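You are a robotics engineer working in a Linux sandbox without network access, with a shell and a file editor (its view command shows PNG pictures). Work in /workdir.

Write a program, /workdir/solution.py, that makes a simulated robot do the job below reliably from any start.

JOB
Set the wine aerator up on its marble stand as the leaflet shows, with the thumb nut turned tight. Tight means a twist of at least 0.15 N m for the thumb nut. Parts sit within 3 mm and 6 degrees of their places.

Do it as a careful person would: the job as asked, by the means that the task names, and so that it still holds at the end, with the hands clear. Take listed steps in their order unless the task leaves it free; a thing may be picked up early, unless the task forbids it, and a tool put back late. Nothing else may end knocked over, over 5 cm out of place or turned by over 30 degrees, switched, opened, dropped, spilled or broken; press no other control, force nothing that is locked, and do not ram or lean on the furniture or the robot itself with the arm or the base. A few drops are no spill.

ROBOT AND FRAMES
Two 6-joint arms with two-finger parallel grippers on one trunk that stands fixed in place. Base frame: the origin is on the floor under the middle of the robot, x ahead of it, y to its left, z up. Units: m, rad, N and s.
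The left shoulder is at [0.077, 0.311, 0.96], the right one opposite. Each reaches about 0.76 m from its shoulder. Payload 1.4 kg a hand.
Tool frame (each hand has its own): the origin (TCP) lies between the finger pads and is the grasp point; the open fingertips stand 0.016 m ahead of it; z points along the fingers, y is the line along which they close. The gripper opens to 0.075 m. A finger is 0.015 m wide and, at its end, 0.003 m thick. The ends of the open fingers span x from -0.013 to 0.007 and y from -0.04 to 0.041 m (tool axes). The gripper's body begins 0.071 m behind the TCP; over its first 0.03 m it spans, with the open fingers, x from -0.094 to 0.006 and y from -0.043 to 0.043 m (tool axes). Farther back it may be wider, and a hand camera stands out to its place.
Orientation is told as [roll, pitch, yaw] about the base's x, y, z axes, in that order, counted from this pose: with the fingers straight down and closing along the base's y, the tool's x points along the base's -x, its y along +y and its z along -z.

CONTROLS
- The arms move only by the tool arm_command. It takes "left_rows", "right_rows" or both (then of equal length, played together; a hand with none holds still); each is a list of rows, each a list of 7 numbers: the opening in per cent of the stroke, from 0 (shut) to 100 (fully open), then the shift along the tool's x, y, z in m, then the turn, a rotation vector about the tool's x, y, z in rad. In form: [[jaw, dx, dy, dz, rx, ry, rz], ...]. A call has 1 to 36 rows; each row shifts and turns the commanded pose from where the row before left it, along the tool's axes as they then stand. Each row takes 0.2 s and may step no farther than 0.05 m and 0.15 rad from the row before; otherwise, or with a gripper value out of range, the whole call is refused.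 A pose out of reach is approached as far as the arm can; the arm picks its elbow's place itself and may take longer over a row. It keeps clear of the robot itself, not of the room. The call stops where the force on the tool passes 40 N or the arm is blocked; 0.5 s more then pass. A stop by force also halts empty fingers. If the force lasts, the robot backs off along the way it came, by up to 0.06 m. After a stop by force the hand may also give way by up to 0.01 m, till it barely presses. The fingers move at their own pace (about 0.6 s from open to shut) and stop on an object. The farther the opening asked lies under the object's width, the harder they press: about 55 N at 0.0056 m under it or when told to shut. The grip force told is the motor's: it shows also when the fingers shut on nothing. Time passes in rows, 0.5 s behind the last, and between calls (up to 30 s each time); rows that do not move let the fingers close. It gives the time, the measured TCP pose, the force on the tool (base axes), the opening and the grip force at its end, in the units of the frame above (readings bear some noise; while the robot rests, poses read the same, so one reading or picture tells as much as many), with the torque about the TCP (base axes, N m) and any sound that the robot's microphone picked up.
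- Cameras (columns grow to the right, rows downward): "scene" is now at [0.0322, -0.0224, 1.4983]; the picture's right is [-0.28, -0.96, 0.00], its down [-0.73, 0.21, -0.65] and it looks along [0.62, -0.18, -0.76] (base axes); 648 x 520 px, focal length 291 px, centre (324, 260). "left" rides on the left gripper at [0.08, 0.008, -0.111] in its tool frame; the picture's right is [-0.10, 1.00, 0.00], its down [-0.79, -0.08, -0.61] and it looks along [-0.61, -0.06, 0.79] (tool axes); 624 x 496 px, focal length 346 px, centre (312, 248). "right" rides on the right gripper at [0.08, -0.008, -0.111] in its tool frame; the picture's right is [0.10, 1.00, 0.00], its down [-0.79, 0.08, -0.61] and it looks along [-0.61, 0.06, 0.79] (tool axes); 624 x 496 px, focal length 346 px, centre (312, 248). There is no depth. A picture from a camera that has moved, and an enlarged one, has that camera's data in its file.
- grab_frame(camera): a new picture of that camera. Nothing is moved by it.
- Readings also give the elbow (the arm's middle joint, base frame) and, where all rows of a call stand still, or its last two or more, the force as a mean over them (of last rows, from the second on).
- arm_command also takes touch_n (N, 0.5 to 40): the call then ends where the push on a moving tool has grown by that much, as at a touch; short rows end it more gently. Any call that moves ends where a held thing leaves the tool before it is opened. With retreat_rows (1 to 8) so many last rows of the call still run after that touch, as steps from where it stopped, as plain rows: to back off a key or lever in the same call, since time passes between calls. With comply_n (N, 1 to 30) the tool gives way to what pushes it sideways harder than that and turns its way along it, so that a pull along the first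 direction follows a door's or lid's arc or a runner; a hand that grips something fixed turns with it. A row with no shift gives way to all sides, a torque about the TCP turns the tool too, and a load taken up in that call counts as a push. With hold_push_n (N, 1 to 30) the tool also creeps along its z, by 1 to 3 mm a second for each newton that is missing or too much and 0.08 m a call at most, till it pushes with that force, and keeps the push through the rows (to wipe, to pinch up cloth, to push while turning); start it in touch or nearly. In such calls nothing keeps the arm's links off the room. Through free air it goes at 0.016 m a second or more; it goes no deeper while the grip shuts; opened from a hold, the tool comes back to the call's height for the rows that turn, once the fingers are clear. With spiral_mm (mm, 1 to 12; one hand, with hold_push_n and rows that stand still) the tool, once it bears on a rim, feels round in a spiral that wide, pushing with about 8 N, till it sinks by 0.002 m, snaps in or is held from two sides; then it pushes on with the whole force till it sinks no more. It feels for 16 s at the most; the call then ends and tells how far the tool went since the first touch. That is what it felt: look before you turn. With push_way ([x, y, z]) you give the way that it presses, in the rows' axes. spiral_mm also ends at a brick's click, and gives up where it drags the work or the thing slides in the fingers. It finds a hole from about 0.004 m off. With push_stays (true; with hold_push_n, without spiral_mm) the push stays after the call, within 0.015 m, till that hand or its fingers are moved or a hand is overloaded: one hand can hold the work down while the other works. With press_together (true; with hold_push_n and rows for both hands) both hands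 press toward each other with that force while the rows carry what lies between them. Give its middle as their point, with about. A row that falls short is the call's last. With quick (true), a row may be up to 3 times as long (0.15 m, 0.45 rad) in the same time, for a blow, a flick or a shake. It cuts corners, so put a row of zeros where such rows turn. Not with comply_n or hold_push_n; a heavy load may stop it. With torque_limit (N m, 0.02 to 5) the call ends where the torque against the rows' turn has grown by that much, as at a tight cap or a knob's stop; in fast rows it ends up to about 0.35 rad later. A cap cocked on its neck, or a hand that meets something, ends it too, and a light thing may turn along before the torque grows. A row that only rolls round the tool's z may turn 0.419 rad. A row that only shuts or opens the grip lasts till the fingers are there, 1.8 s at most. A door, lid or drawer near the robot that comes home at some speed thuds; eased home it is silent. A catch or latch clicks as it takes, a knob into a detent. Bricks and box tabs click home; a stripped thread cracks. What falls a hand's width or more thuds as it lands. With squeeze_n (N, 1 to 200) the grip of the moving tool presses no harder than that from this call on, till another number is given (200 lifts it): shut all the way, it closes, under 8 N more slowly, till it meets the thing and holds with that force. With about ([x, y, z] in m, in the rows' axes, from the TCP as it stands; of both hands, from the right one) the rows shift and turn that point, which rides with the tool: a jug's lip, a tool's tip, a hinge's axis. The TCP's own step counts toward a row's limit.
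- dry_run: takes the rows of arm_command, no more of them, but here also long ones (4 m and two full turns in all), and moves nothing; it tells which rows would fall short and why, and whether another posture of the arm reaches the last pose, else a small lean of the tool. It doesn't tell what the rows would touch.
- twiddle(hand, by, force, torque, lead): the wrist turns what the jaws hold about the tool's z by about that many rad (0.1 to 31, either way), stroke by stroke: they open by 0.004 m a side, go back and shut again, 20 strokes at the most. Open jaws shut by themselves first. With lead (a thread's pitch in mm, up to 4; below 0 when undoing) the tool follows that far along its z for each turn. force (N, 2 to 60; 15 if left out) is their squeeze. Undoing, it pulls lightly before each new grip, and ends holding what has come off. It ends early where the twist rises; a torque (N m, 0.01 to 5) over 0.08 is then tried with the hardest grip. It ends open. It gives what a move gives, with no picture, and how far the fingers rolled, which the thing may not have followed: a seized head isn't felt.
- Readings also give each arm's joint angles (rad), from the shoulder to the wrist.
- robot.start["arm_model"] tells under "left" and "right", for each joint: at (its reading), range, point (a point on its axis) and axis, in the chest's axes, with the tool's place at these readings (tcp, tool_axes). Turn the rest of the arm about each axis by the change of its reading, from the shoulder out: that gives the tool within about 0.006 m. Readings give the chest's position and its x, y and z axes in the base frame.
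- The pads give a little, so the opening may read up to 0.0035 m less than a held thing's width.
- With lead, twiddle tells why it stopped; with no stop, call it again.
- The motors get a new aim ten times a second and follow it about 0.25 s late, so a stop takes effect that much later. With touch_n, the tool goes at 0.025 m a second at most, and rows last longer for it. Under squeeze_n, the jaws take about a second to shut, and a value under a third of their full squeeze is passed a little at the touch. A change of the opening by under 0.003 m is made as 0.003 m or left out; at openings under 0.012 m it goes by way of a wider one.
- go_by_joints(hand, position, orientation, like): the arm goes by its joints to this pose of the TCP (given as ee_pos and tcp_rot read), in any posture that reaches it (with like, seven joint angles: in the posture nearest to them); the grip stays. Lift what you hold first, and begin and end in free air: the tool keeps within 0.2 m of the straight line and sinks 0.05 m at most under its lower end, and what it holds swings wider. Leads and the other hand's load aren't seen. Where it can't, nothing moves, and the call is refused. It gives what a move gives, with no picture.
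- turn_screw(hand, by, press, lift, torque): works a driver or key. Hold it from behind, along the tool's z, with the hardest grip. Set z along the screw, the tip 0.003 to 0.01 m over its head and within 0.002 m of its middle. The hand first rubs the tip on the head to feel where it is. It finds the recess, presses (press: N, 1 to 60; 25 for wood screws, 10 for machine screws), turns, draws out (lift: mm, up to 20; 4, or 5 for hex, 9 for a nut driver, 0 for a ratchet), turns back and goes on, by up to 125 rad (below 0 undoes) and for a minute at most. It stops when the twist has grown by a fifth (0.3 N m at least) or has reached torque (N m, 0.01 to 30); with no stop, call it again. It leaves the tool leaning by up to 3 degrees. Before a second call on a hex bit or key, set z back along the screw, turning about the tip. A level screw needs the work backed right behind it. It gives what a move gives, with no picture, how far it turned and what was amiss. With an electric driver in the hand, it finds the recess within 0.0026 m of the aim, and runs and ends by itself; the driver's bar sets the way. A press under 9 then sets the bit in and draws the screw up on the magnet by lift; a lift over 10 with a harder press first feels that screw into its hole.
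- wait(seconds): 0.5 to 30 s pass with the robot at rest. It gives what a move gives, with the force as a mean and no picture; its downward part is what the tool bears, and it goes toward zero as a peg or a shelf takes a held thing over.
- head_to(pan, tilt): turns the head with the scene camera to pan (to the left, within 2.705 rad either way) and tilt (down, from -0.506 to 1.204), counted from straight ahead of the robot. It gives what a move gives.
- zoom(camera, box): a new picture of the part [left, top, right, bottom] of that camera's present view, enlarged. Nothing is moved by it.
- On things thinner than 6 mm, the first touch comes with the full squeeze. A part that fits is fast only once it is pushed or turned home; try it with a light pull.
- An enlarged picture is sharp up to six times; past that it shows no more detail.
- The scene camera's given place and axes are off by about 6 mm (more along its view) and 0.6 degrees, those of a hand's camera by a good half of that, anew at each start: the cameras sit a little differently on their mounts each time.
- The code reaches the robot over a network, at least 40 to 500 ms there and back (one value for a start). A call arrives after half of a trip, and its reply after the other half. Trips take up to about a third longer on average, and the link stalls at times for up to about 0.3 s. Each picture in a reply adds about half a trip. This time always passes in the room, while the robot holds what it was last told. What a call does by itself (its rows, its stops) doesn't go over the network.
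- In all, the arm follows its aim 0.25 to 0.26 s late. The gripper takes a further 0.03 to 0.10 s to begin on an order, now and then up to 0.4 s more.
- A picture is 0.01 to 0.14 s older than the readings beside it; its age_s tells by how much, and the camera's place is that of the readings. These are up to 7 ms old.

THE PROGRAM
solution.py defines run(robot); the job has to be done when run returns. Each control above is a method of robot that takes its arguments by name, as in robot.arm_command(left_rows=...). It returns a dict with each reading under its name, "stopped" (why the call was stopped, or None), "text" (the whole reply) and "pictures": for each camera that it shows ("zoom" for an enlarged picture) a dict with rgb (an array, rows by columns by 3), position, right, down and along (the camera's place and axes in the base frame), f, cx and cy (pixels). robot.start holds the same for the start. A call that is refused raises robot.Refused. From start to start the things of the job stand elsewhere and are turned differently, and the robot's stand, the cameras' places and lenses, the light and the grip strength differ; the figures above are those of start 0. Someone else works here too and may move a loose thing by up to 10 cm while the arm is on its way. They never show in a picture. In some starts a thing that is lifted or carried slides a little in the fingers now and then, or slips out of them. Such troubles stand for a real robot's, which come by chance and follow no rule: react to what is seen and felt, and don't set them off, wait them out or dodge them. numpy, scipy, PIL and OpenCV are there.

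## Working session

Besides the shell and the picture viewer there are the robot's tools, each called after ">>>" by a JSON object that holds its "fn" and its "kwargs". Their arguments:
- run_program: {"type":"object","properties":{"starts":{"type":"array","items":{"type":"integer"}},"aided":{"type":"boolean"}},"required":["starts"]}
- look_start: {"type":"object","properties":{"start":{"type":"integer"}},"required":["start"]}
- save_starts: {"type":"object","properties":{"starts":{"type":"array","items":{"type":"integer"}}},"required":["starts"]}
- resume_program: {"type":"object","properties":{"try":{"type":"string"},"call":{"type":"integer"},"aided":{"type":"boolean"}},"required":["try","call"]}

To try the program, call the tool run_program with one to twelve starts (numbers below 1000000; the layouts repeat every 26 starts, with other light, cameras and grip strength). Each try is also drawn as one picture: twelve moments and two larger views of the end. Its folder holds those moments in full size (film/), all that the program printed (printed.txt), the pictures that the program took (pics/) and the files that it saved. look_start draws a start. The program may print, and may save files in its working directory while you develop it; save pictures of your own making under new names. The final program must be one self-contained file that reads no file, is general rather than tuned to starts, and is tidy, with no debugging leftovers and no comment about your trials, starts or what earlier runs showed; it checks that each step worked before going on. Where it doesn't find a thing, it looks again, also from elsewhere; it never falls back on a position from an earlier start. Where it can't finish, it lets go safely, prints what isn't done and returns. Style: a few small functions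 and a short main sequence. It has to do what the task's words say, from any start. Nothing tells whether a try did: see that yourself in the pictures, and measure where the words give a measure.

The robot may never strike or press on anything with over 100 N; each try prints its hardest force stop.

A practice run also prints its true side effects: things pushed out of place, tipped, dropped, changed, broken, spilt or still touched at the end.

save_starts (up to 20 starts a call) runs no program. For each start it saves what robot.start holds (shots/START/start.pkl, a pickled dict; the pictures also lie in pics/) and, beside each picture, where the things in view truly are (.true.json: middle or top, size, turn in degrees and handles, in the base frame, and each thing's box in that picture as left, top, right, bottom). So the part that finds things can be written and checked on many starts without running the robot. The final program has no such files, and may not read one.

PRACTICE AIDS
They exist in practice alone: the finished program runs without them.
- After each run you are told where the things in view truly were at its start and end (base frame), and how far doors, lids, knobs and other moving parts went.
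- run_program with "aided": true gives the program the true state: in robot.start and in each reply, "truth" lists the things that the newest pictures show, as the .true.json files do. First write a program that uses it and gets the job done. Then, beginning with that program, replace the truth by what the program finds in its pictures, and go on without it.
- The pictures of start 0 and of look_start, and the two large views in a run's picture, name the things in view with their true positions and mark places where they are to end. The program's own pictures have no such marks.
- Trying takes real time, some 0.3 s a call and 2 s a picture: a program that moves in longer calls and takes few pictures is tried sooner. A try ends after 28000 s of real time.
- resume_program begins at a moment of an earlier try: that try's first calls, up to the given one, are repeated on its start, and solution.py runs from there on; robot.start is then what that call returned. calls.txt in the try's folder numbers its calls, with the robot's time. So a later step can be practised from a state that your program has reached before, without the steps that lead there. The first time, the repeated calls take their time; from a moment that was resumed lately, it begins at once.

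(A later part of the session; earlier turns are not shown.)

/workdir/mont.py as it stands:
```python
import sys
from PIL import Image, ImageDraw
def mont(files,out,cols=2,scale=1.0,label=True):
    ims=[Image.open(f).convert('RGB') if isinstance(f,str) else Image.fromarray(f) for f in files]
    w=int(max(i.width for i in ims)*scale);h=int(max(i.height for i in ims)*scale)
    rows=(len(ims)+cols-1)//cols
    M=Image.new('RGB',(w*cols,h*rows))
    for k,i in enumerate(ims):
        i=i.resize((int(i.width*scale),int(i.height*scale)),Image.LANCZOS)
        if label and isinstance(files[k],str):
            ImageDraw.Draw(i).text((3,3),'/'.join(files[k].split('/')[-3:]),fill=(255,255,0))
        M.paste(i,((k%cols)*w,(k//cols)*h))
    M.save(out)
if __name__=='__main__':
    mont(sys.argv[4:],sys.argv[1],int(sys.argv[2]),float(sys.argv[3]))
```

View /workdir/tmp/a.png

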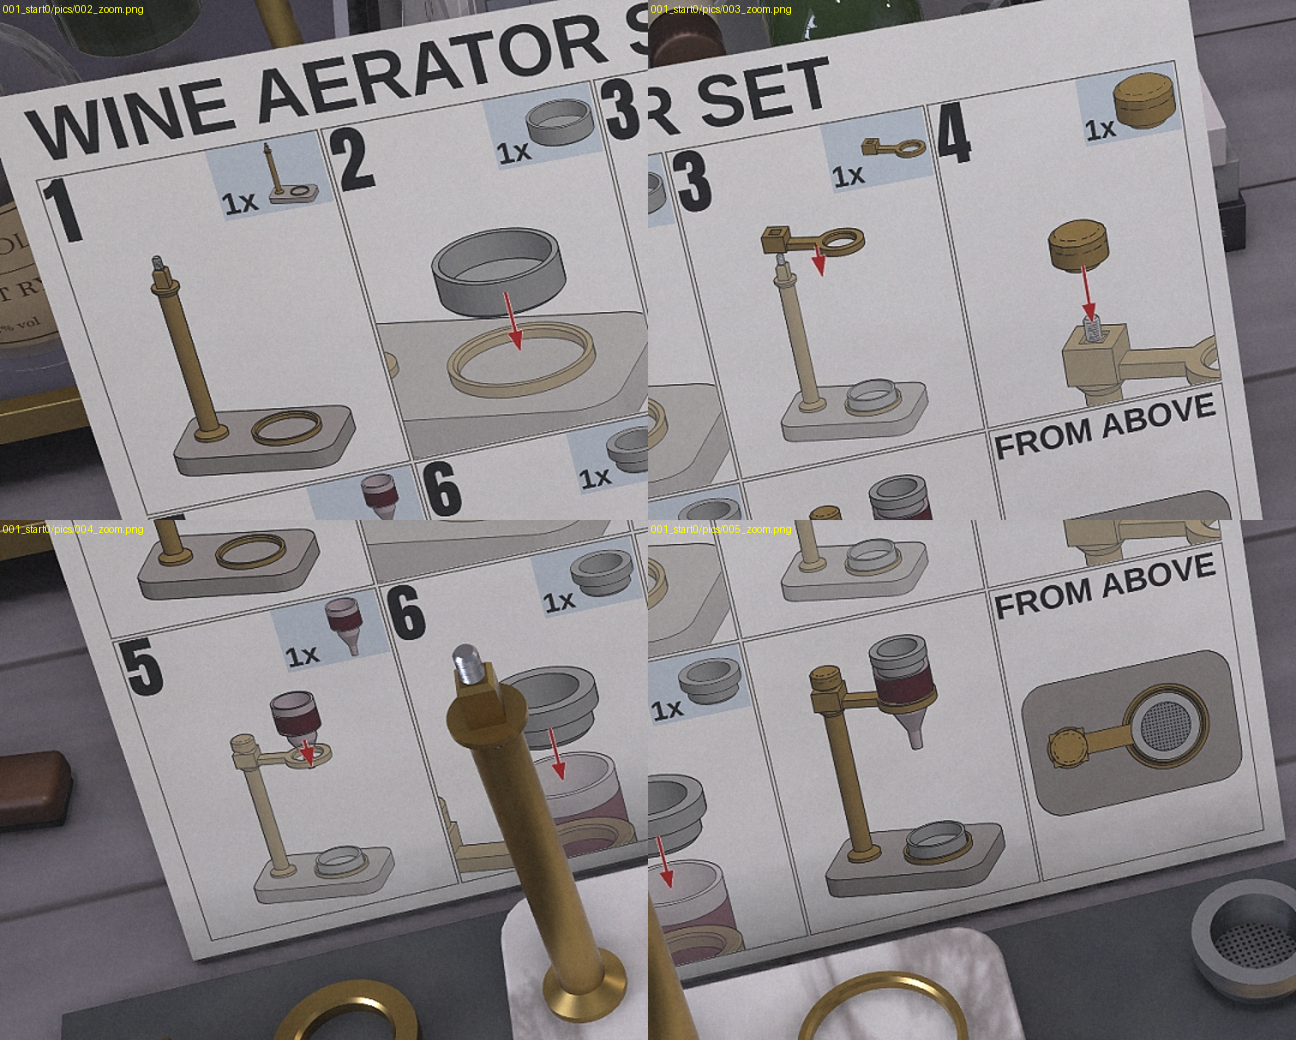

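```bash
cd /workdir; python3 - <<'EOF'
import json,pickle
from PIL import Image
import numpy as np
from mont import mont
ims=[]
for s in range(13):
    t=json.load(open(f'shots/{s}/pics/000_scene.true.json'))
    st=pickle.load(open(f'shots/{s}/start.pkl','rb'))
    print(s, st['head pan, tilt'], st['chest position'][2], st['left_ee_pos'],st['left_tcp_rot'], st['right_ee_pos'],st['right_tcp_rot'], st['pictures']['scene']['f'])
    if s>2:
      print('   ',' | '.join(f"{o['name'][:7]} {o['centre']} {o['yaw']:.0f} t{o['tilt']}" for o in t['things'][:7]))
    im=Image.fromarray(st['pictures']['scene']['rgb'])
    ims.append(np.array(im))
mont(ims[1:],'tmp/a.png',3,0.8)
EOF
```

```text
0 [-0.279, 0.864] 0.96 [0.26, 0.4591, 1.0016] [0.009, 0.0, 0.004] [0.2588, -0.4603, 1.0016] [-0.009, 0.0, -0.005] 291.0
1 [-0.204, 1.042] 0.9599 [0.2836, 0.1781, 1.003] [0.002, -0.003, -0.003] [0.2717, -0.4454, 1.0012] [-0.008, 0.0, -0.003] 251.2
2 [0.086, 1.019] 0.96 [0.2652, 0.0705, 1.0032] [0.0, -0.005, -0.004] [0.3067, -0.1349, 1.0032] [-0.002, -0.005, 0.005] 322.1
3 [-0.054, 0.991] 0.96 [0.2717, 0.4457, 1.0003] [0.009, -0.002, 0.007] [0.2829, -0.1792, 1.0031] [-0.002, -0.005, 0.005] 303.5
    marble  [0.505, -0.073, 0.88] -90 t0 | drip cu [0.409, 0.016, 0.778] -96 t0 | ring ar [0.491, 0.11, 0.779] 96 t0 | wine ae [0.498, -0.226, 0.819] 175 t0 | sedimen [0.387, -0.108, 0.781] -95 t0 | thumb n [0.415, 0.137, 0.778] -90 t0 | black w [0.465, -0.068, 0.796] -90 t0
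4 [-0.031, 0.831] 0.96 [0.2573, 0.0897, 1.0033] [-0.007, 0.003, -0.005] [0.2511, -0.4751, 1.0025] [-0.011, 0.002, -0.005] 333.3
    marble  [0.54, -0.033, 0.88] -45 t0 | drip cu [0.383, 0.019, 0.778] 165 t0 | ring ar [0.423, 0.098, 0.779] -45 t0 | wine ae [0.581, -0.266, 0.819] 30 t0 | sedimen [0.483, -0.167, 0.781] -60 t0 | thumb n [0.404, -0.08, 0.778] -110 t0 | record  [0.452, 0.311, 0.771] -53 t0
5 [0.021, 0.932] 0.96 [0.2595, 0.4597, 1.001] [0.009, 0.0, 0.005] [0.3125, -0.1213, 1.0032] [0.0, -0.007, 0.003] 294.3
    marble  [0.508, -0.005, 0.88] -90 t0 | drip cu [0.399, 0.074, 0.778] -112 t0 | ring ar [0.518, 0.17, 0.779] -90 t0 | wine ae [0.395, -0.049, 0.819] 67 t0 | sedimen [0.53, -0.181, 0.781] -4 t0 | thumb n [0.558, 0.261, 0.771] -92 t15 | black w [0.468, 0.0, 0.796] -90 t0
6 [0.051, 1.021] 0.9601 [0.2635, 0.207, 1.0343] [-0.002, -0.009, -0.003] [0.2871, -0.4188, 1.0025] [-0.007, 0.005, -0.004] 245.9
    marble  [0.469, 0.108, 0.88] -45 t0 | drip cu [0.323, 0.063, 0.778] 137 t0 | ring ar [0.352, 0.239, 0.779] -45 t0 | wine ae [0.433, -0.017, 0.819] -174 t0 | sedimen [0.574, -0.103, 0.781] 138 t0 | thumb n [0.276, 0.18, 0.778] 129 t0 | black w [0.437, 0.084, 0.796] -45 t0
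7 [-0.045, 0.974] 0.9599 [0.2579, 0.0924, 1.0043] [0.002, -0.003, -0.005] [0.2654, -0.4536, 1.0026] [-0.01, 0.0, -0.007] 313.3
    marble  [0.557, 0.018, 0.88] -86 t0 | drip cu [0.427, 0.004, 0.778] -147 t0 | ring ar [0.568, 0.22, 0.779] -90 t0 | wine ae [0.422, -0.107, 0.819] -115 t0 | sedimen [0.492, -0.207, 0.779] 128 t25 | thumb n [0.468, 0.255, 0.778] -90 t0 | black w [0.518, 0.05, 0.796] -90 t0
8 [-0.077, 0.981] 0.9599 [0.2704, 0.0454, 1.0033] [-0.002, -0.005, -0.003] [0.3245, -0.2255, 1.0032] [0.005, -0.003, 0.004] 331.3
    marble  [0.49, -0.06, 0.88] -45 t0 | drip cu [0.331, -0.036, 0.778] -45 t0 | ring ar [0.373, 0.071, 0.779] -45 t0 | wine ae [0.471, -0.193, 0.819] -83 t0 | sedimen [0.575, -0.308, 0.781] 120 t0 | thumb n [0.367, -0.089, 0.778] 38 t0 | black w [0.459, -0.085, 0.796] -45 t0
9 [-0.049, 0.962] 0.96 [0.3117, 0.1191, 1.0036] [-0.007, -0.002, -0.005] [0.2675, -0.4532, 1.0021] [-0.004, 0.005, -0.003] 265.9
    marble  [0.504, 0.036, 0.88] -90 t0 | drip cu [0.384, 0.077, 0.778] -94 t0 | ring ar [0.515, 0.211, 0.779] -90 t0 | wine ae [0.502, -0.118, 0.819] 110 t0 | sedimen [0.459, -0.219, 0.778] 9 t21 | thumb n [0.454, 0.214, 0.778] 162 t0 | black w [0.464, 0.041, 0.796] -90 t0
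10 [0.028, 0.981] 0.96 [0.3037, 0.1371, 1.0035] [-0.009, 0.002, -0.005] [0.2718, -0.4455, 1.0018] [-0.011, 0.0, -0.005] 318.5
    marble  [0.458, 0.045, 0.88] -90 t0 | drip cu [0.357, 0.131, 0.778] 91 t0 | ring ar [0.468, 0.22, 0.779] -90 t0 | wine ae [0.465, -0.114, 0.819] 160 t0 | sedimen [0.371, -0.199, 0.781] 99 t0 | thumb n [0.341, 0.032, 0.778] -70 t0 | black w [0.418, 0.05, 0.796] -90 t0
11 [0.119, 1.012] 0.96 [0.3052, 0.1349, 1.0037] [-0.007, 0.0, -0.002] [0.2592, -0.0895, 1.0033] [-0.002, -0.005, 0.005] 288.1
    marble  [0.467, 0.035, 0.88] -45 t0 | drip cu [0.534, -0.081, 0.778] -122 t0 | ring ar [0.341, 0.164, 0.779] 118 t0 | wine ae [0.343, -0.022, 0.819] -91 t0 | sedimen [0.491, -0.184, 0.781] 75 t0 | thumb n [0.255, 0.121, 0.778] -45 t0 | black w [0.435, 0.01, 0.796] -45 t0
12 [-0.223, 1.1] 0.96 [0.2626, 0.4563, 1.0025] [0.007, 0.0, 0.003] [0.2589, -0.4667, 1.0027] [-0.007, 0.0, -0.005] 244.6
    marble  [0.508, -0.005, 0.88] -90 t0 | drip cu [0.388, 0.016, 0.778] -87 t0 | ring ar [0.518, 0.17, 0.779] -90 t0 | wine ae [0.533, -0.233, 0.819] 173 t0 | sedimen [0.447, -0.216, 0.781] -96 t0 | thumb n [0.408, 0.142, 0.778] -176 t0
```

View /workdir/tmp/a.png

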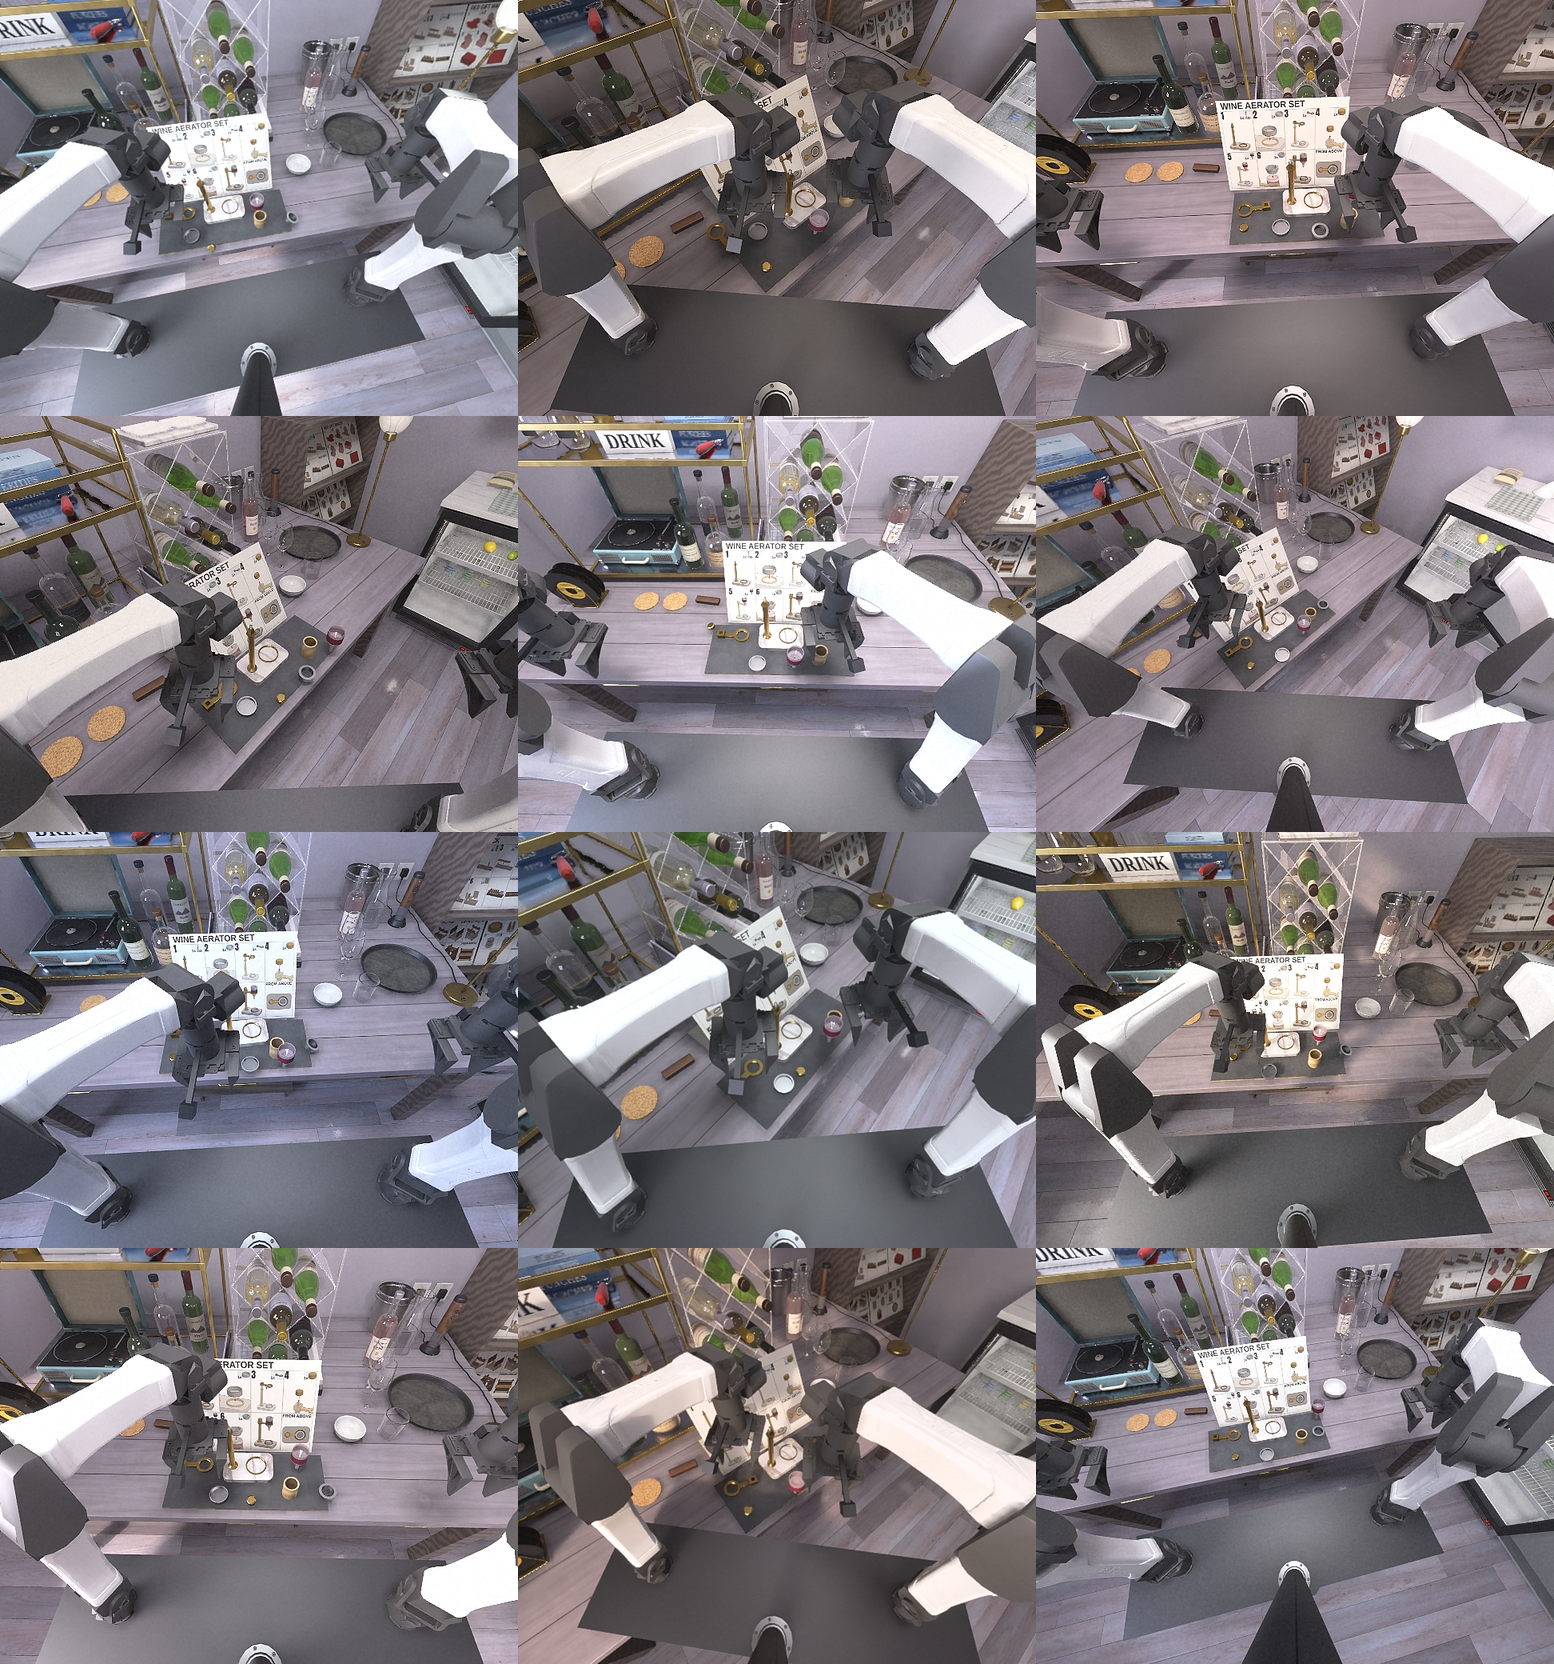

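```bash
cd /workdir; cat > kin.py <<'EOF'
import numpy as np
from scipy.spatial.transform import Rotation as Rot
DOWN=np.diag([-1.,1.,-1.])
def rv(v): return Rot.from_rotvec(np.asarray(v,float)).as_matrix()
def logR(R): return Rot.from_matrix(R).as_rotvec()
def rpy2R(r): return Rot.from_euler('xyz',r).as_matrix()@DOWN
def R2rpy(R): return Rot.from_matrix(R@DOWN).as_euler('xyz')
class Kin:
    def __init__(s,start,side):
        m=start['arm_model'][side]; use=[0,1,3,4,5,6]
        C=np.array(start['chest axes']).T; c=np.array(start['chest position'])
        s.q0=np.array(m['at'])[use]; s.lim=np.array(m['range'])[use]
        s.pt=np.array(m['point'])[use]@C.T+c; s.ax=np.array(m['axis'])[use]@C.T
        s.ax/=np.linalg.norm(s.ax,axis=1)[:,None]
        s.p0=C@np.array(m['tcp'])+c; s.R0=Rot.from_matrix(C@np.array(m['tool_axes']).T).as_matrix()
    def fk(s,q):
        R=np.eye(3);t=np.zeros(3);A=[];P=[]
        for a,p,d in zip(s.ax,s.pt,q-s.q0):
            A.append(R@a);P.append(R@p+t)
            K=np.array([[0,-a[2],a[1]],[a[2],0,-a[0]],[-a[1],a[0],0]])
            Ri=np.eye(3)+np.sin(d)*K+(1-np.cos(d))*K@K
            t=t+R@(p-Ri@p);R=R@Ri
        p=R@s.p0+t;A=np.array(A);P=np.array(P)
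        return p,R@s.R0,np.vstack([np.cross(A,p-P).T,A.T]),P
    def ik(s,p,R,q=None,n=60):
        q=(s.q0 if q is None else q).copy()
        for _ in range(n):
            pp,RR,J,_=s.fk(q)
            e=np.r_[p-pp,0.2*logR(R@RR.T)]
            if np.linalg.norm(e)<1e-5:break
            J=J*np.array([1,1,1,.2,.2,.2])[:,None]
            dq=np.linalg.solve(J.T@J+1e-4*np.eye(6),J.T@e)
            q=np.clip(q+dq/max(1,np.abs(dq).max()/0.4),s.lim[:,0],s.lim[:,1])
        return q,np.linalg.norm(e)
def toolR(yaw,tilt):
    return rv([0,0,yaw])@rv([0,-tilt,0])@DOWN
EOF
python3 - <<'EOF'
import pickle,numpy as np
from kin import *
st=pickle.load(open('shots/0/start.pkl','rb'))
K=Kin(st,'left')
print(toolR(0,0.5)[:,2])
for name,p in [('nut0',[0.508,0.04,0.99]),('nut7',[0.557,0.063,0.99]),('nut4',[0.51,0.0,0.99]),('nut6',[0.44,0.14,0.99]),('aer',[0.53,0.05,1.07]),('table',[0.5,0.03,0.785]),('table2',[0.6,0.22,0.785]),('table3',[0.3,0.05,0.785])]:
    p=np.array(p); rad=np.degrees(np.arctan2(p[1]-0.3,p[0]-0.06))
    print(name,'radial',rad.round(),np.hypot(p[1]-0.3,p[0]-0.06).round(3))
    for tilt in [0,15,30,45,60,75,90]:
        s=''
        for y in range(-150,121,10):
            q,e=K.ik(p,toolR(np.radians(y),np.radians(tilt)),np.array([-np.radians(rad),0.6,1.6,0.5,1.57,0]))
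            m=min((q-K.lim[:,0]).min(),(K.lim[:,1]-q).min())
            s+=('#' if q[2]<2.6 and m>0.1 else '+') if e<1e-3 else ('|' if y==0 else '.')
        print('  ',str(tilt).rjust(2),s)
EOF
```

```text
[ 0.47942554  0.         -0.87758256]
nut0 radial -30.0 0.518
    0 ...............|............
   15 ...............|............
   30 ........#########...........
   45 ......#############.........
   60 .....###############........
   75 .....###############........
   90 ......#############.........
nut7 radial -25.0 0.551
    0 ...............|............
   15 ...............|............
   30 ...............|............
   45 .......###########..........
   60 ......##############........
   75 ......##############........
   90 ......#############+........
nut4 radial -34.0 0.541
    0 ...............|............
   15 ...............|............
   30 ..........#####|............
   45 ......############..........
   60 .....##############.........
   75 .....##############.........
   90 .....+#############.........
nut6 radial -23.0 0.412
    0 .+++...........|......++++..
   15 .....+##############++......
   30 .....################+......
   45 .....################.......
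   60 .....+###############.......
   75 ......##############+.......
   90 .......###++++++###+........
aer radial -28.0 0.532
    0 ...............|............
   15 ...............|............
   30 ...............|............
   45 .........########...........
   60 .......############.........
   75 ......#############.........
   90 ......#############+........
table radial -32.0 0.516
    0 +####..........|...#####+...
   15 .######################+....
   30 ...###################......
   45 ...+#################.......
   60 ....#################.......
   75 ....+###############........
   90 .....+#+.......|+##.........
table2 radial -8.0 0.546
    0 ..+#...........|.........++.
   15 ..........##########........
   30 .......################.....
   45 .......################.....
   60 .......###############......
   75 .......###############......
   90 ........###+...|.++##+......
table3 radial -46.0 0.347
    0 #######################.....
   15 ######################+.....
   30 +####################+......
   45 .+#######++++#######+.......
   60 ..+####++++++++####.........
   75 ....##++......++##..........
   90 ...............|............
```

```bash
cd /workdir; python3 - <<'EOF'
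import pickle,numpy as np
from kin import *
st=pickle.load(open('shots/0/start.pkl','rb'))
K=Kin(st,'left')
for name,p in [('nut0',[0.508,0.04,0.99]),('nut7',[0.557,0.063,0.99]),('table',[0.518,0.2,0.785]),('table7',[0.568,0.26,0.785])]:
    p=np.array(p); rad=np.degrees(np.arctan2(p[1]-0.3,p[0]-0.06))
    print(name,'radial',rad.round(),np.hypot(p[1]-0.3,p[0]-0.06).round(3))
    for tilt in [-75,-60,-45,-30,-15,0,15,30,40,50]:
        s=''
        for y in range(-180,180,5):
            best=(None,9)
            for r in (-1.9,0,1.9):
                q,e=K.ik(p,toolR(np.radians(y),np.radians(tilt)),np.array([-np.radians(rad),0.6,1.6,0.5,1.57,r]),n=30)
                if e<best[1]: best=(q,e)
            q,e=best
            m=min((q-K.lim[:,0]).min(),(K.lim[:,1]-q).min())
            s+=('#' if q[2]<2.6 and m>0.1 else '+') if e<1e-3 else ('|' if y%90==0 else '.')
        print('  ',str(tilt).rjust(3),s)
print(K.ik(np.array([0.7,0.3,0.99]),toolR(0,1.2)))
for q2 in np.arange(1.5,3.05,0.15):
    q=K.q0.copy();q[2]=q2;P=K.fk(q)[3];print(round(q2,2),np.linalg.norm(P[3]-P[1]).round(4),end='; ')
EOF
cat > solution.py <<'EOF'
import sys,os,time,numpy as np
def run(robot):
    print(os.getcwd(), os.listdir('.'), os.path.exists('/workdir/kin.py'), os.cpu_count())
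    print([a for a in dir(robot) if not a.startswith('_')])
    def go(rows,**k):
        t=time.time()
        r=robot.arm_command(left_rows=rows,**k)
        print(np.round(np.sum(rows,0)[1:],4),'t',r['time_s'],r['left_ee_pos'],r['left_tcp_rot'],r['left_force'],r['left_torque'],r['left_joint angles'],list(r['pictures']),round(time.time()-t,2))
        return r
    r=go([[100,0,0,0,0,0,0]])
    print(r['text'],list(r))
    go([[100,0,-0.03,0,0,0,0]]*8)
    go([[100,-0.02,0,0,0,0,0]]*4)
    go([[100,0,0,0,0,0,0]])
    for ax in (1,2,3):
        for sg in (1,-1):
            for i in range(5):
                row=[100,0,0,0,0,0,0];row[ax]=0.001*sg
                go([row])
    print(robot.dry_run(left_rows=[[100,-0.4,0,0,0,0,0]])['text'])
    r=robot.wait(seconds=1);print(r['text'])
    r=robot.grab_frame(camera='left');print(r['text'],list(r))
EOF
```

```text
nut0 radial -30.0 0.518
   -75 |......##.........|.................|...............##|.................
   -60 |.....###.........|.................|...............##+.................
   -45 |....+###.........|.................|...............###+................
   -30 |....+#+..........|.................|................+#+................
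   -15 |.................|.................|.................|.................
     0 |.................|.................|.................|.................
    15 |.................|.................|.................|.................
    30 |.................|..###################..............|.................
    40 |.................#########################...........|.................
    50 |................###########################..........|.................
nut7 radial -25.0 0.551
   -75 |.......+#........|.................|................#+.................
   -60 |......+#.........|.................|................##+................
   -45 |.....+##.........|.................|.................##................
   -30 |.....+...........|.................|.................|.+...............
   -15 |.................|.................|.................|.................
     0 |.................|.................|.................|.................
    15 |.................|.................|.................|.................
    30 |.................|.................|.................|.................
    40 |.................|...###################.............|.................
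    50 |.................|########################...........|.................
table radial -12.0 0.469
   -75 |.........+###....|.................|.................####..............
   -60 |........+#####+..|.................|...............+#####+.............
   -45 |.......+########.|.................|..............########+............
   -30 |.......+##########.................|............##########+............
   -15 |........+############+.............|........+############+.............
     0 |........++##############################################++.............
    15 |..........+############################################++..............
    30 |...........+##########################################+................
    40 |............+########################################+.................
    50 |..............######################################+|.................
table7 radial -5.0 0.51
   -75 |...........###...|.................|.................|.###.............
   -60 |..........+####..|.................|.................|#####............
   -45 |.........+######.|.................|.................######+...........
   -30 |.........+#######|.................|................+######+...........
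   -15 |.........+########.................|...............########+...........
     0 |..........+###########+............|..........+###########+............
    15 |...........+#############################################+.............
    30 |..............+#######################################+................
    40 |................#####################################|.................
    50 |.................###################################.|.................
(array([-2.36819889e-04,  6.72308471e-01,  1.33210706e+00, -6.28379790e-02,
        1.57079032e+00,  6.97649615e-05]), np.float64(6.793068603941882e-06))
1.5 0.4173; 1.65 0.3933; 1.8 0.3672; 1.95 0.339; 2.1 0.3089; 2.25 0.2771; 2.4 0.2437; 2.55 0.2089; 2.7 0.173; 2.85 0.1362; 3.0 0.0987; 
```

>>> {"fn": "run_program", "kwargs": {"starts": [0]}}

```text
start 0: the program ran to its end; ended at 41 s after 37 calls; force stops 0; side effects: none; picture: runs/003_start0/film.png
truly, at the start (base frame, m): marble aerator stand middle [0.508, -0.005, 0.88], turned -90.0 degrees; drip cup middle [0.413, 0.125, 0.778], turned -90.0 degrees; ring arm middle [0.518, 0.17, 0.779], turned -90.0 degrees; wine aerator middle [0.417, -0.202, 0.819], turned 158.0 degrees; sediment sieve middle [0.519, -0.187, 0.781], turned 6.0 degrees; thumb nut middle [0.372, -0.006, 0.778], turned 147.0 degrees
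truly, at the end (base frame, m): marble aerator stand middle [0.508, -0.005, 0.88], turned -90.0 degrees; drip cup middle [0.413, 0.125, 0.778], turned -90.0 degrees; ring arm middle [0.518, 0.17, 0.779], turned -90.0 degrees; wine aerator middle [0.417, -0.202, 0.819], turned 158.0 degrees; sediment sieve middle [0.519, -0.187, 0.781], turned 6.0 degrees; thumb nut middle [0.372, -0.006, 0.778], turned 147.0 degrees; black work board middle [0.468, 0.0, 0.796], turned -90.0 degrees; record brush middle [0.69, 0.3, 0.771], turned -98.0 degrees; aerator leaflet middle [0.678, -0.01, 0.893], turned -90.0 degrees
    0.    0.   ] t 30.3 [0.3396, 0.2191, 0.9967] [0.004, 0.007, 0.0] [-0.7, 1.1, -0.1] [-0.04, 0.09, -0.01] [0.246, 0.244, 0.0, 1.485, 1.419, 1.573, 0.246] [] 0.6
[0.    0.    0.001 0.    0.    0.   ] t 31.3 [0.34, 0.2189, 0.9959] [0.003, 0.005, 0.0] [1.7, -0.7, 0.9] [-0.05, 0.03, -0.04] [0.246, 0.244, 0.0, 1.489, 1.415, 1.573, 0.246] [] 0.58
[0.    0.    0.001 0.    0.    0.   ] t 32.4 [0.3403, 0.2189, 0.9952] [0.003, 0.005, 0.0] [1.4, -0.5, 1.6] [-0.03, 0.04, 0.0] [0.246, 0.244, 0.0, 1.489, 1.412, 1.573, 0.246] [] 0.89
[ 0.     0.    -0.001  0.     0.     0.   ] t 33.5 [0.3399, 0.2191, 0.9952] [0.003, 0.005, 0.0] [2.9, -0.3, 1.4] [-0.05, 0.04, 0.01] [0.246, 0.244, 0.0, 1.491, 1.412, 1.573, 0.246] [] 0.61
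[ 0.     0.    -0.001  0.     0.     0.   ] t 34.5 [0.3404, 0.2188, 0.9959] [0.003, 0.004, 0.0] [-2.9, 0.3, -3.0] [-0.02, 0.01, -0.02] [0.246, 0.244, 0.0, 1.487, 1.414, 1.573, 0.246] [] 0.68
[ 0.     0.    -0.001  0.     0.     0.   ] t 35.6 [0.3405, 0.2187, 0.9966] [0.002, 0.004, 0.0] [-1.0, 1.2, -3.9] [-0.05, -0.03, 0.05] [0.246, 0.244, 0.0, 1.485, 1.415, 1.573, 0.248] [] 0.79
[ 0.     0.    -0.001  0.     0.     0.   ] t 36.6 [0.3409, 0.2185, 0.998] [0.002, 0.002, 0.0] [-3.2, 0.1, -1.3] [-0.08, -0.04, -0.06] [0.246, 0.244, 0.0, 1.478, 1.421, 1.573, 0.248] [] 0.82
[ 0.     0.    -0.001  0.     0.     0.   ] t 37.7 [0.3406, 0.2188, 0.9983] [0.002, 0.002, 0.002] [-3.2, 0.1, -3.5] [-0.07, -0.02, -0.02] [0.246, 0.244, 0.0, 1.477, 1.422, 1.573, 0.248] [] 1.24
left hand would fall short: row 1 (row 1: joint 4 at its end (1 is at the shoulder); short by 0.331 m and 0.0 rad; no clear posture reaches the last pose from here)
time_s: 39.9
left_ee_pos: [0.3408, 0.2187, 0.9991]
left_tcp_rot: [0.002, 0.0, 0.002]
left_force: [-1.9, 0.4, -1.6]
left_mean force: [-2.12, 0.68, -2.01]
left_torque: [-0.07, -0.02, -0.03]
left_finger_gap: 0.0749
left_gripper_force: 0.0
left_joint angles: [0.246, 0.244, 0.0, 1.475, 1.424, 1.573, 0.248]
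left_elbow: [0.1409, 0.28, 1.216]
right_ee_pos: [0.2588, -0.4603, 1.0016]
right_tcp_rot: [-0.011, 0.0, -0.005]
right_force: [0.4, 0.1, -0.2]
right_mean force: [0.08, -0.09, 0.01]
right_torque: [-0.02, 0.02, 0.01]
right_finger_gap: 0.0749
right_gripper_force: 0.0
right_joint angles: [-0.579, 0.07, 0.0, 1.669, 1.398, 1.58, -0.574]
right_elbow: [0.092, -0.3208, 1.2231]
chest position: [-0.0001, 0.0, 0.96]
chest axes: [[1.0, 0.0, 0.0], [0.0, 1.0, 0.0], [0.0, 0.0, 1.0]]
head pan, tilt: [-0.279, 0.864]
taken ['stopped', 'text', 'taken', 'pictures']
```

```bash
cd /workdir; cat runs/002_start0/printed.txt | cut -c1-330; ls runs/002_start0/pics | wc -l; head -5 runs/002_start0/calls.txt
```

```text
0cat: runs/002_start0/printed.txt: No such file or directory
ls: cannot access 'runs/002_start0/pics': No such file or directory
head: cannot open 'runs/002_start0/calls.txt' for reading: No such file or directory
```

```bash
cd /workdir; ls runs; cat runs/003_start0/printed.txt | cut -c1-260 | head -64; ls runs/003_start0/pics | wc -l; head -5 runs/003_start0/calls.txt
```

```text
001_start0
003_start0
/workdir/runs/003_start0 ['.link', 'solution.py', 'printed.txt', 'pics'] True 2
['Refused', 'start']
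[0 0 0 0 0 0] t 0.9 [0.2599, 0.4593, 1.0016] [0.009, 0.0, 0.004] [-0.6, 0.0, -1.2] [0.0, 0.04, 0.01] [-0.574, 0.072, 0.0, 1.667, 1.4, 1.578, -0.571] [] 0.68
time_s: 0.9
left_ee_pos: [0.2599, 0.4593, 1.0016]
left_tcp_rot: [0.009, 0.0, 0.004]
left_force: [-0.6, 0.0, -1.2]
left_mean force: [-0.27, -0.11, -0.33]
left_torque: [0.0, 0.04, 0.01]
left_finger_gap: 0.0749
left_gripper_force: 0.1
left_joint angles: [-0.574, 0.072, 0.0, 1.667, 1.4, 1.578, -0.571]
left_elbow: [0.093, 0.3211, 1.223]
right_ee_pos: [0.2589, -0.4603, 1.0016]
right_tcp_rot: [-0.011, 0.0, -0.005]
right_force: [-0.4, -1.2, -0.2]
right_mean force: [0.3, -0.11, -0.05]
right_torque: [0.02, -0.02, 0.01]
right_finger_gap: 0.0749
right_gripper_force: 0.1
right_joint angles: [-0.579, 0.07, 0.0, 1.667, 1.398, 1.58, -0.574]
right_elbow: [0.092, -0.3208, 1.2231]
left joints allow a turn about the tool's z of: [1.396, -2.793]
chest position: [-0.0001, 0.0, 0.96]
chest axes: [[1.0, 0.0, 0.0], [0.0, 1.0, 0.0], [0.0, 0.0, 1.0]]
head pan, tilt: [-0.279, 0.864] ['stopped', 'text', 'time_s', 'left_ee_pos', 'left_tcp_rot', 'left_force', 'left_mean force', 'left_torque', 'left_finger_gap', 'left_gripper_force', 'left_joint angles', 'left_elbow', 'right_ee_pos', 'right_tcp_rot', 'right_for
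[ 0.   -0.24  0.    0.    0.    0.  ] t 3.4 [0.2596, 0.2184, 1.0001] [0.002, 0.003, 0.0] [-3.3, 2.1, -2.3] [-0.02, 0.03, -0.05] [0.325, -0.052, 0.0, 1.798, 1.4, 1.571, 0.323] [] 2.15
[-0.08  0.    0.    0.    0.    0.  ] t 5.0 [0.3413, 0.2182, 0.9995] [0.0, -0.002, 0.007] [-6.0, 1.1, -3.6] [-0.04, -0.05, 0.04] [0.246, 0.243, 0.0, 1.475, 1.422, 1.573, 0.253] [] 1.31
[0 0 0 0 0 0] t 6.1 [0.3413, 0.2183, 0.9995] [0.0, -0.003, 0.009] [-4.6, 0.9, -2.8] [-0.08, -0.01, 0.09] [0.246, 0.243, 0.0, 1.475, 1.422, 1.573, 0.253] [] 1.1
[0.001 0.    0.    0.    0.    0.   ] t 7.2 [0.3407, 0.218, 0.9993] [0.0, -0.002, 0.007] [3.1, 0.2, 1.4] [-0.04, -0.02, 0.06] [0.246, 0.243, 0.0, 1.477, 1.422, 1.573, 0.253] [] 0.86
[0.001 0.    0.    0.    0.    0.   ] t 8.2 [0.3397, 0.2179, 0.9986] [0.002, 0.002, 0.007] [4.6, -0.9, 2.4] [-0.09, 0.02, 0.01] [0.248, 0.241, 0.0, 1.48, 1.422, 1.573, 0.255] [] 0.82
[0.001 0.    0.    0.    0.    0.   ] t 9.2 [0.3387, 0.2182, 0.9989] [0.002, 0.002, 0.005] [3.9, -1.6, 2.1] [-0.01, -0.05, 0.01] [0.248, 0.237, 0.0, 1.484, 1.422, 1.573, 0.255] [] 0.71
[0.001 0.    0.    0.    0.    0.   ] t 10.3 [0.3368, 0.2184, 0.9991] [0.002, 0.004, 0.005] [3.3, -1.3, 0.7] [-0.03, -0.02, 0.01] [0.25, 0.232, 0.0, 1.491, 1.422, 1.573, 0.255] [] 0.57
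[0.001 0.    0.    0.    0.    0.   ] t 11.4 [0.3359, 0.2182, 0.9988] [0.002, 0.004, 0.004] [5.2, -0.7, 2.4] [-0.06, 0.01, 0.03] [0.25, 0.229, 0.0, 1.496, 1.422, 1.573, 0.255] [] 0.95
[-0.001  0.     0.     0.     0.     0.   ] t 12.4 [0.3368, 0.218, 0.9997] [0.002, 0.002, 0.004] [-6.1, 1.8, -3.7] [-0.06, -0.03, 0.0] [0.251, 0.23, 0.0, 1.489, 1.424, 1.573, 0.255] [] 0.77
[-0.001  0.     0.     0.     0.     0.   ] t 13.5 [0.3371, 0.2188, 0.9996] [0.002, 0.0, 0.005] [-3.5, -0.1, -2.8] [-0.07, 0.03, 0.02] [0.248, 0.23, 0.0, 1.489, 1.422, 1.573, 0.255] [] 0.75
[-0.001  0.     0.     0.     0.     0.   ] t 14.5 [0.3389, 0.2186, 0.9998] [0.002, 0.0, 0.007] [-6.4, 1.6, -3.4] [-0.07, -0.02, 0.04] [0.246, 0.236, 0.0, 1.482, 1.424, 1.573, 0.253] [] 0.73
[-0.001  0.     0.     0.     0.     0.   ] t 15.5 [0.3392, 0.2182, 0.9999] [0.002, -0.002, 0.005] [-4.9, 0.2, -2.9] [-0.05, 0.01, 0.01] [0.248, 0.237, 0.0, 1.48, 1.424, 1.573, 0.255] [] 0.71
[-0.001  0.     0.     0.     0.     0.   ] t 16.6 [0.3406, 0.2184, 1.0003] [0.002, -0.002, 0.007] [-4.7, 1.3, -2.5] [-0.06, 0.0, 0.03] [0.246, 0.243, 0.0, 1.471, 1.426, 1.573, 0.253] [] 1.02
[0.    0.001 0.    0.    0.    0.   ] t 17.7 [0.3406, 0.2184, 1.0003] [0.002, -0.002, 0.007] [-3.8, -0.5, -2.4] [-0.05, -0.04, 0.05] [0.246, 0.243, 0.0, 1.471, 1.426, 1.573, 0.253] [] 0.71
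[0.    0.001 0.    0.    0.    0.   ] t 18.7 [0.3413, 0.2198, 1.0002] [0.002, -0.002, 0.007] [-2.1, -0.2, -1.2] [-0.06, 0.01, 0.02] [0.241, 0.243, 0.0, 1.471, 1.426, 1.573, 0.25] [] 0.76
[0.    0.001 0.    0.    0.    0.   ] t 19.8 [0.3414, 0.2202, 1.0002] [0.002, -0.002, 0.007] [-1.4, -1.2, -0.3] [-0.04, -0.03, 0.0] [0.241, 0.243, 0.0, 1.471, 1.426, 1.573, 0.248] [] 0.75
[0.    0.001 0.    0.    0.    0.   ] t 20.9 [0.3407, 0.2218, 0.9999] [0.002, 0.0, 0.007] [3.9, -1.6, 1.8] [-0.07, 0.0, 0.02] [0.236, 0.243, 0.0, 1.475, 1.426, 1.573, 0.244] [] 0.7
[0.    0.001 0.    0.    0.    0.   ] t 21.9 [0.3407, 0.2221, 0.9996] [0.002, 0.001, 0.009] [2.8, -1.8, 2.5] [-0.05, 0.02, 0.03] [0.236, 0.243, 0.0, 1.477, 1.426, 1.573, 0.243] [] 0.96
[ 0.    -0.001  0.     0.     0.     0.   ] t 22.9 [0.3406, 0.2222, 0.9996] [0.002, 0.001, 0.009] [2.6, -0.8, 1.1] [0.0, 0.0, 0.05] [0.236, 0.243, 0.0, 1.477, 1.426, 1.573, 0.243] [] 0.67
[ 0.    -0.001  0.     0.     0.     0.   ] t 24.0 [0.3406, 0.2214, 0.9994] [0.002, 0.001, 0.007] [-2.2, 0.1, -2.0] [-0.1, -0.01, 0.03] [0.237, 0.243, 0.0, 1.477, 1.426, 1.573, 0.244] [] 0.69
[ 0.    -0.001  0.     0.     0.     0.   ] t 25.1 [0.3405, 0.2205, 0.9994] [0.002, 0.002, 0.003] [-2.0, -0.1, 0.0] [-0.06, 0.04, 0.0] [0.241, 0.243, 0.0, 1.477, 1.426, 1.573, 0.244] [] 0.65
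[ 0.    -0.001  0.     0.     0.     0.   ] t 26.1 [0.3405, 0.2197, 0.9993] [0.002, 0.002, 0.002] [-1.3, 0.7, -0.8] [-0.05, -0.02, 0.0] [0.243, 0.243, 0.0, 1.475, 1.426, 1.573, 0.244] [] 0.67
[ 0.    -0.001  0.     0.     0.     0.   ] t 27.1 [0.3401, 0.219, 0.9993] [0.002, 0.002, 0.0] [-2.0, 1.6, -0.8] [-0.02, 0.0, -0.06] [0.246, 0.243, 0.0, 1.475, 1.426, 1.573, 0.246] [] 0.89
[0.    0.    0.001 0.    0.    0.   ] t 28.2 [0.3405, 0.2192, 0.9989] [0.002, 0.004, 0.0] [-3.2, 1.7, -2.1] [-0.08, 0.04, -0.02] [0.244, 0.246, 0.0, 1.475, 1.424, 1.573, 0.244] [] 0.56
[0.    0.    0.001 0.    0.    0.   ] t 29.3 [0.34, 0.2185, 0.998] [0.003, 0.004, 0.0] [2.8, -0.7, 0.8] [0.0, 0.04, -0.08] [0.248, 0.244, 0.0, 1.48, 1.422, 1.573, 0.246] [] 0.59
[0.    0.    0.001 0.    0.    0.   ] t 30.3 [0.3396, 0.2191, 0.9967] [0.004, 0.007, 0.0] [-0.7, 1.1, -0.1] [-0.04, 0.09, -0.01] [0.246, 0.244, 0.0, 1.485, 1.419, 1.573, 0.246] [] 0.6
[0.    0.    0.001 0.    0.    0.   ] t 31.3 [0.34, 0.2189, 0.9959] [0.003, 0.005, 0.0] [1.7, -0.7, 0.9] [-0.05, 0.03, -0.04] [0.246, 0.244, 0.0, 1.489, 1.415, 1.573, 0.246] [] 0.58
[0.    0.    0.001 0.    0.    0.   ] t 32.4 [0.3403, 0.2189, 0.9952] [0.003, 0.005, 0.0] [1.4, -0.5, 1.6] [-0.03, 0.04, 0.0] [0.246, 0.244, 0.0, 1.489, 1.412, 1.573, 0.246] [] 0.89
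[ 0.     0.    -0.001  0.     0.     0.   ] t 33.5 [0.3399, 0.2191, 0.9952] [0.003, 0.005, 0.0] [2.9, -0.3, 1.4] [-0.05, 0.04, 0.01] [0.246, 0.244, 0.0, 1.491, 1.412, 1.573, 0.246] [] 0.61
[ 0.     0.    -0.001  0.     0.     0.   ] t 34.5 [0.3404, 0.2188, 0.9959] [0.003, 0.004, 0.0] [-2.9, 0.3, -3.0] [-0.02, 0.01, -0.02] [0.246, 0.244, 0.0, 1.487, 1.414, 1.573, 0.246] [] 0.68
[ 0.     0.    -0.001  0.     0.     0.   ] t 35.6 [0.3405, 0.2187, 0.9966] [0.002, 0.004, 0.0] [-1.0, 1.2, -3.9] [-0.05, -0.03, 0.05] [0.246, 0.244, 0.0, 1.485, 1.415, 1.573, 0.248] [] 0.79
[ 0.     0.    -0.001  0.     0.     0.   ] t 36.6 [0.3409, 0.2185, 0.998] [0.002, 0.002, 0.0] [-3.2, 0.1, -1.3] [-0.08, -0.04, -0.06] [0.246, 0.244, 0.0, 1.478, 1.421, 1.573, 0.248] [] 0.82
[ 0.     0.    -0.001  0.     0.     0.   ] t 37.7 [0.3406, 0.2188, 0.9983] [0.002, 0.002, 0.002] [-3.2, 0.1, -3.5] [-0.07, -0.02, -0.02] [0.246, 0.244, 0.0, 1.477, 1.422, 1.573, 0.248] [] 1.24
left hand would fall short: row 1 (row 1: joint 4 at its end (1 is at the shoulder); short by 0.331 m and 0.0 rad; no clear posture reaches the last pose from here)
time_s: 39.9
left_ee_pos: [0.3408, 0.2187, 0.9991]
left_tcp_rot: [0.002, 0.0, 0.002]
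left_force: [-1.9, 0.4, -1.6]
8
1 0.9 s arm_command
2 3.4 s arm_command
3 5.0 s arm_command
4 6.1 s arm_command
5 7.2 s arm_command
```

```bash
cd /workdir
cat > dev.py <<'EOF'
import sys,pickle,time,numpy as np
from kin import *
np.set_printoptions(precision=4,suppress=True,linewidth=160)
class Rec:
    """Wraps robot, logs every reply to log.pkl."""
    def __init__(s,robot):
        s.r=robot; s.start=robot.start; s.Refused=robot.Refused; s.log=[]; s.last=dict(robot.start); s.tag=''
        s._add('start',{},robot.start)
    def _add(s,n,k,r):
        e={a:b for a,b in r.items() if a!='pictures'}
        e['pictures']={a:{x:y for x,y in p.items() if x!='rgb'} for a,p in r.get('pictures',{}).items()}
        e['call']=n;e['args']=k;e['tag']=s.tag;e['n']=len(s.log)
        s.last.update({a:b for a,b in r.items() if a not in('pictures',)})
        e['state']={a:b for a,b in s.last.items() if a not in('text','arm_model','pictures')}
        s.log.append(e)
        with open('log.pkl','ab') as f: pickle.dump(e,f)
    def __getattr__(s,n):
        def f(**k):
            r=getattr(s.r,n)(**k); s._add(n,k,r); return r
        return f
def load(run):
    import glob
    d=glob.glob(f'/workdir/runs/{int(run):03d}_*')[0]; L=[]
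    with open(d+'/log.pkl','rb') as f:
        while True:
            try:L.append(pickle.load(f))
            except EOFError:break
    return d,L
def pose(rb,side): return np.array(rb.last[side+'_ee_pos']),rpy2R(rb.last[side+'_tcp_rot'])
def rows_to(p0,R0,p1,R1,jaw,step=0.025,turn=0.1):
    w=logR(R0.T@R1); n=int(max(1,np.ceil(max(np.linalg.norm(p1-p0)/step,np.linalg.norm(w)/turn))))
    return [[jaw,*map(float,(R0@rv(w*i/n)).T@(p1-p0)/n),*map(float,w/n)] for i in range(n)]
JAW={'left':100,'right':100}
def move(rb,side,p,R=None,jaw=None,step=0.025,turn=0.1,**k):
    p0,R0=pose(rb,side)
    if jaw is not None: JAW[side]=jaw
    rows=rows_to(p0,R0,np.array(p,float),R0 if R is None else R,JAW[side],step,turn)
    for i in range(0,len(rows),36):
        r=rb.arm_command(**{side+'_rows':rows[i:i+36]},**k)
        if r['stopped']: print('STOP',r['stopped']);break
    return r
def T(yaw,tilt): return toolR(np.radians(yaw),np.radians(tilt))
def proj(c,P):
    d=np.asarray(P,float)-c['position']; z=d@c['along']
    return np.stack([c['cx']+c['f']*(d@c['right'])/z,c['cy']+c['f']*(d@c['down'])/z],-1)
def zoom_at(rb,cam,P,size):
    """zoom on point P with a field 'size' metres wide"""
    c=rb.grab_frame(camera=cam)['pictures'][cam] if not hasattr(rb,'cams') or cam not in rb.__dict__.get('cams',{}) else rb.cams[cam]
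    u=proj(c,P); h=c['f']*size/2/((np.asarray(P)-c['position'])@c['along']); H,W=c['rgb'].shape[:2]
    hv=h*H/W; u=np.clip(u,[h,hv],[W-h,H-hv])
    return rb.zoom(camera=cam,box=[float(u[0]-h),float(u[1]-hv),float(u[0]+h),float(u[1]+hv)])['pictures']['zoom']
EOF
cat > solution.py <<'EOF'
import sys; sys.path.insert(0,'/workdir')
from dev import *
def run(robot):
    rb=Rec(robot)
    def show(side):
        print(len(rb.log)-1,side,rb.last[side+'_ee_pos'],rb.last[side+'_tcp_rot'],rb.last[side+'_joint angles'],rb.last[side+'_force'])
    rb.head_to(pan=0.0,tilt=0.95); print(rb.last['text'][-200:])
    rb.grab_frame(camera='scene')
    move(rb,'left',[0.40,0.14,1.0],T(-35,45));show('left')
    move(rb,'right',[0.40,-0.09,1.0],T(45,45));show('right')
    rb.grab_frame(camera='scene')
    zoom_at(rb,'scene',[0.36,0.17,1.04],0.3)
    for cam in ('left','right'):
        zoom_at(rb,cam,[0.508,0.04,0.975],0.08)
    move(rb,'right',[0.36,-0.04,1.0],T(85,60));show('right')
    rb.grab_frame(camera='right')
    move(rb,'right',[0.35,-0.25,1.0],T(20,20));show('right')
    move(rb,'left',[0.43,0.18,0.86],T(-20,30));show('left')
    zoom_at(rb,'left',[0.518,0.17,0.779],0.14)
    zoom_at(rb,'scene',[0.41,0.19,0.88],0.25)
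    move(rb,'left',[0.43,0.18,0.92],T(-20,30))
    move(rb,'left',[0.33,0.25,0.98],T(-20,20))
    move(rb,'right',[0.33,-0.21,0.92],T(10,35));show('right')
    zoom_at(rb,'right',[0.417,-0.202,0.819],0.15)
    move(rb,'right',[0.32,-0.04,0.92],T(30,30))
    move(rb,'right',[0.33,-0.03,0.82],T(30,30));show('right')
    zoom_at(rb,'right',[0.372,-0.006,0.778],0.05)
    rb.zoom(camera='right',box=[150,130,470,390])
EOF
```

```text
(no output)
```

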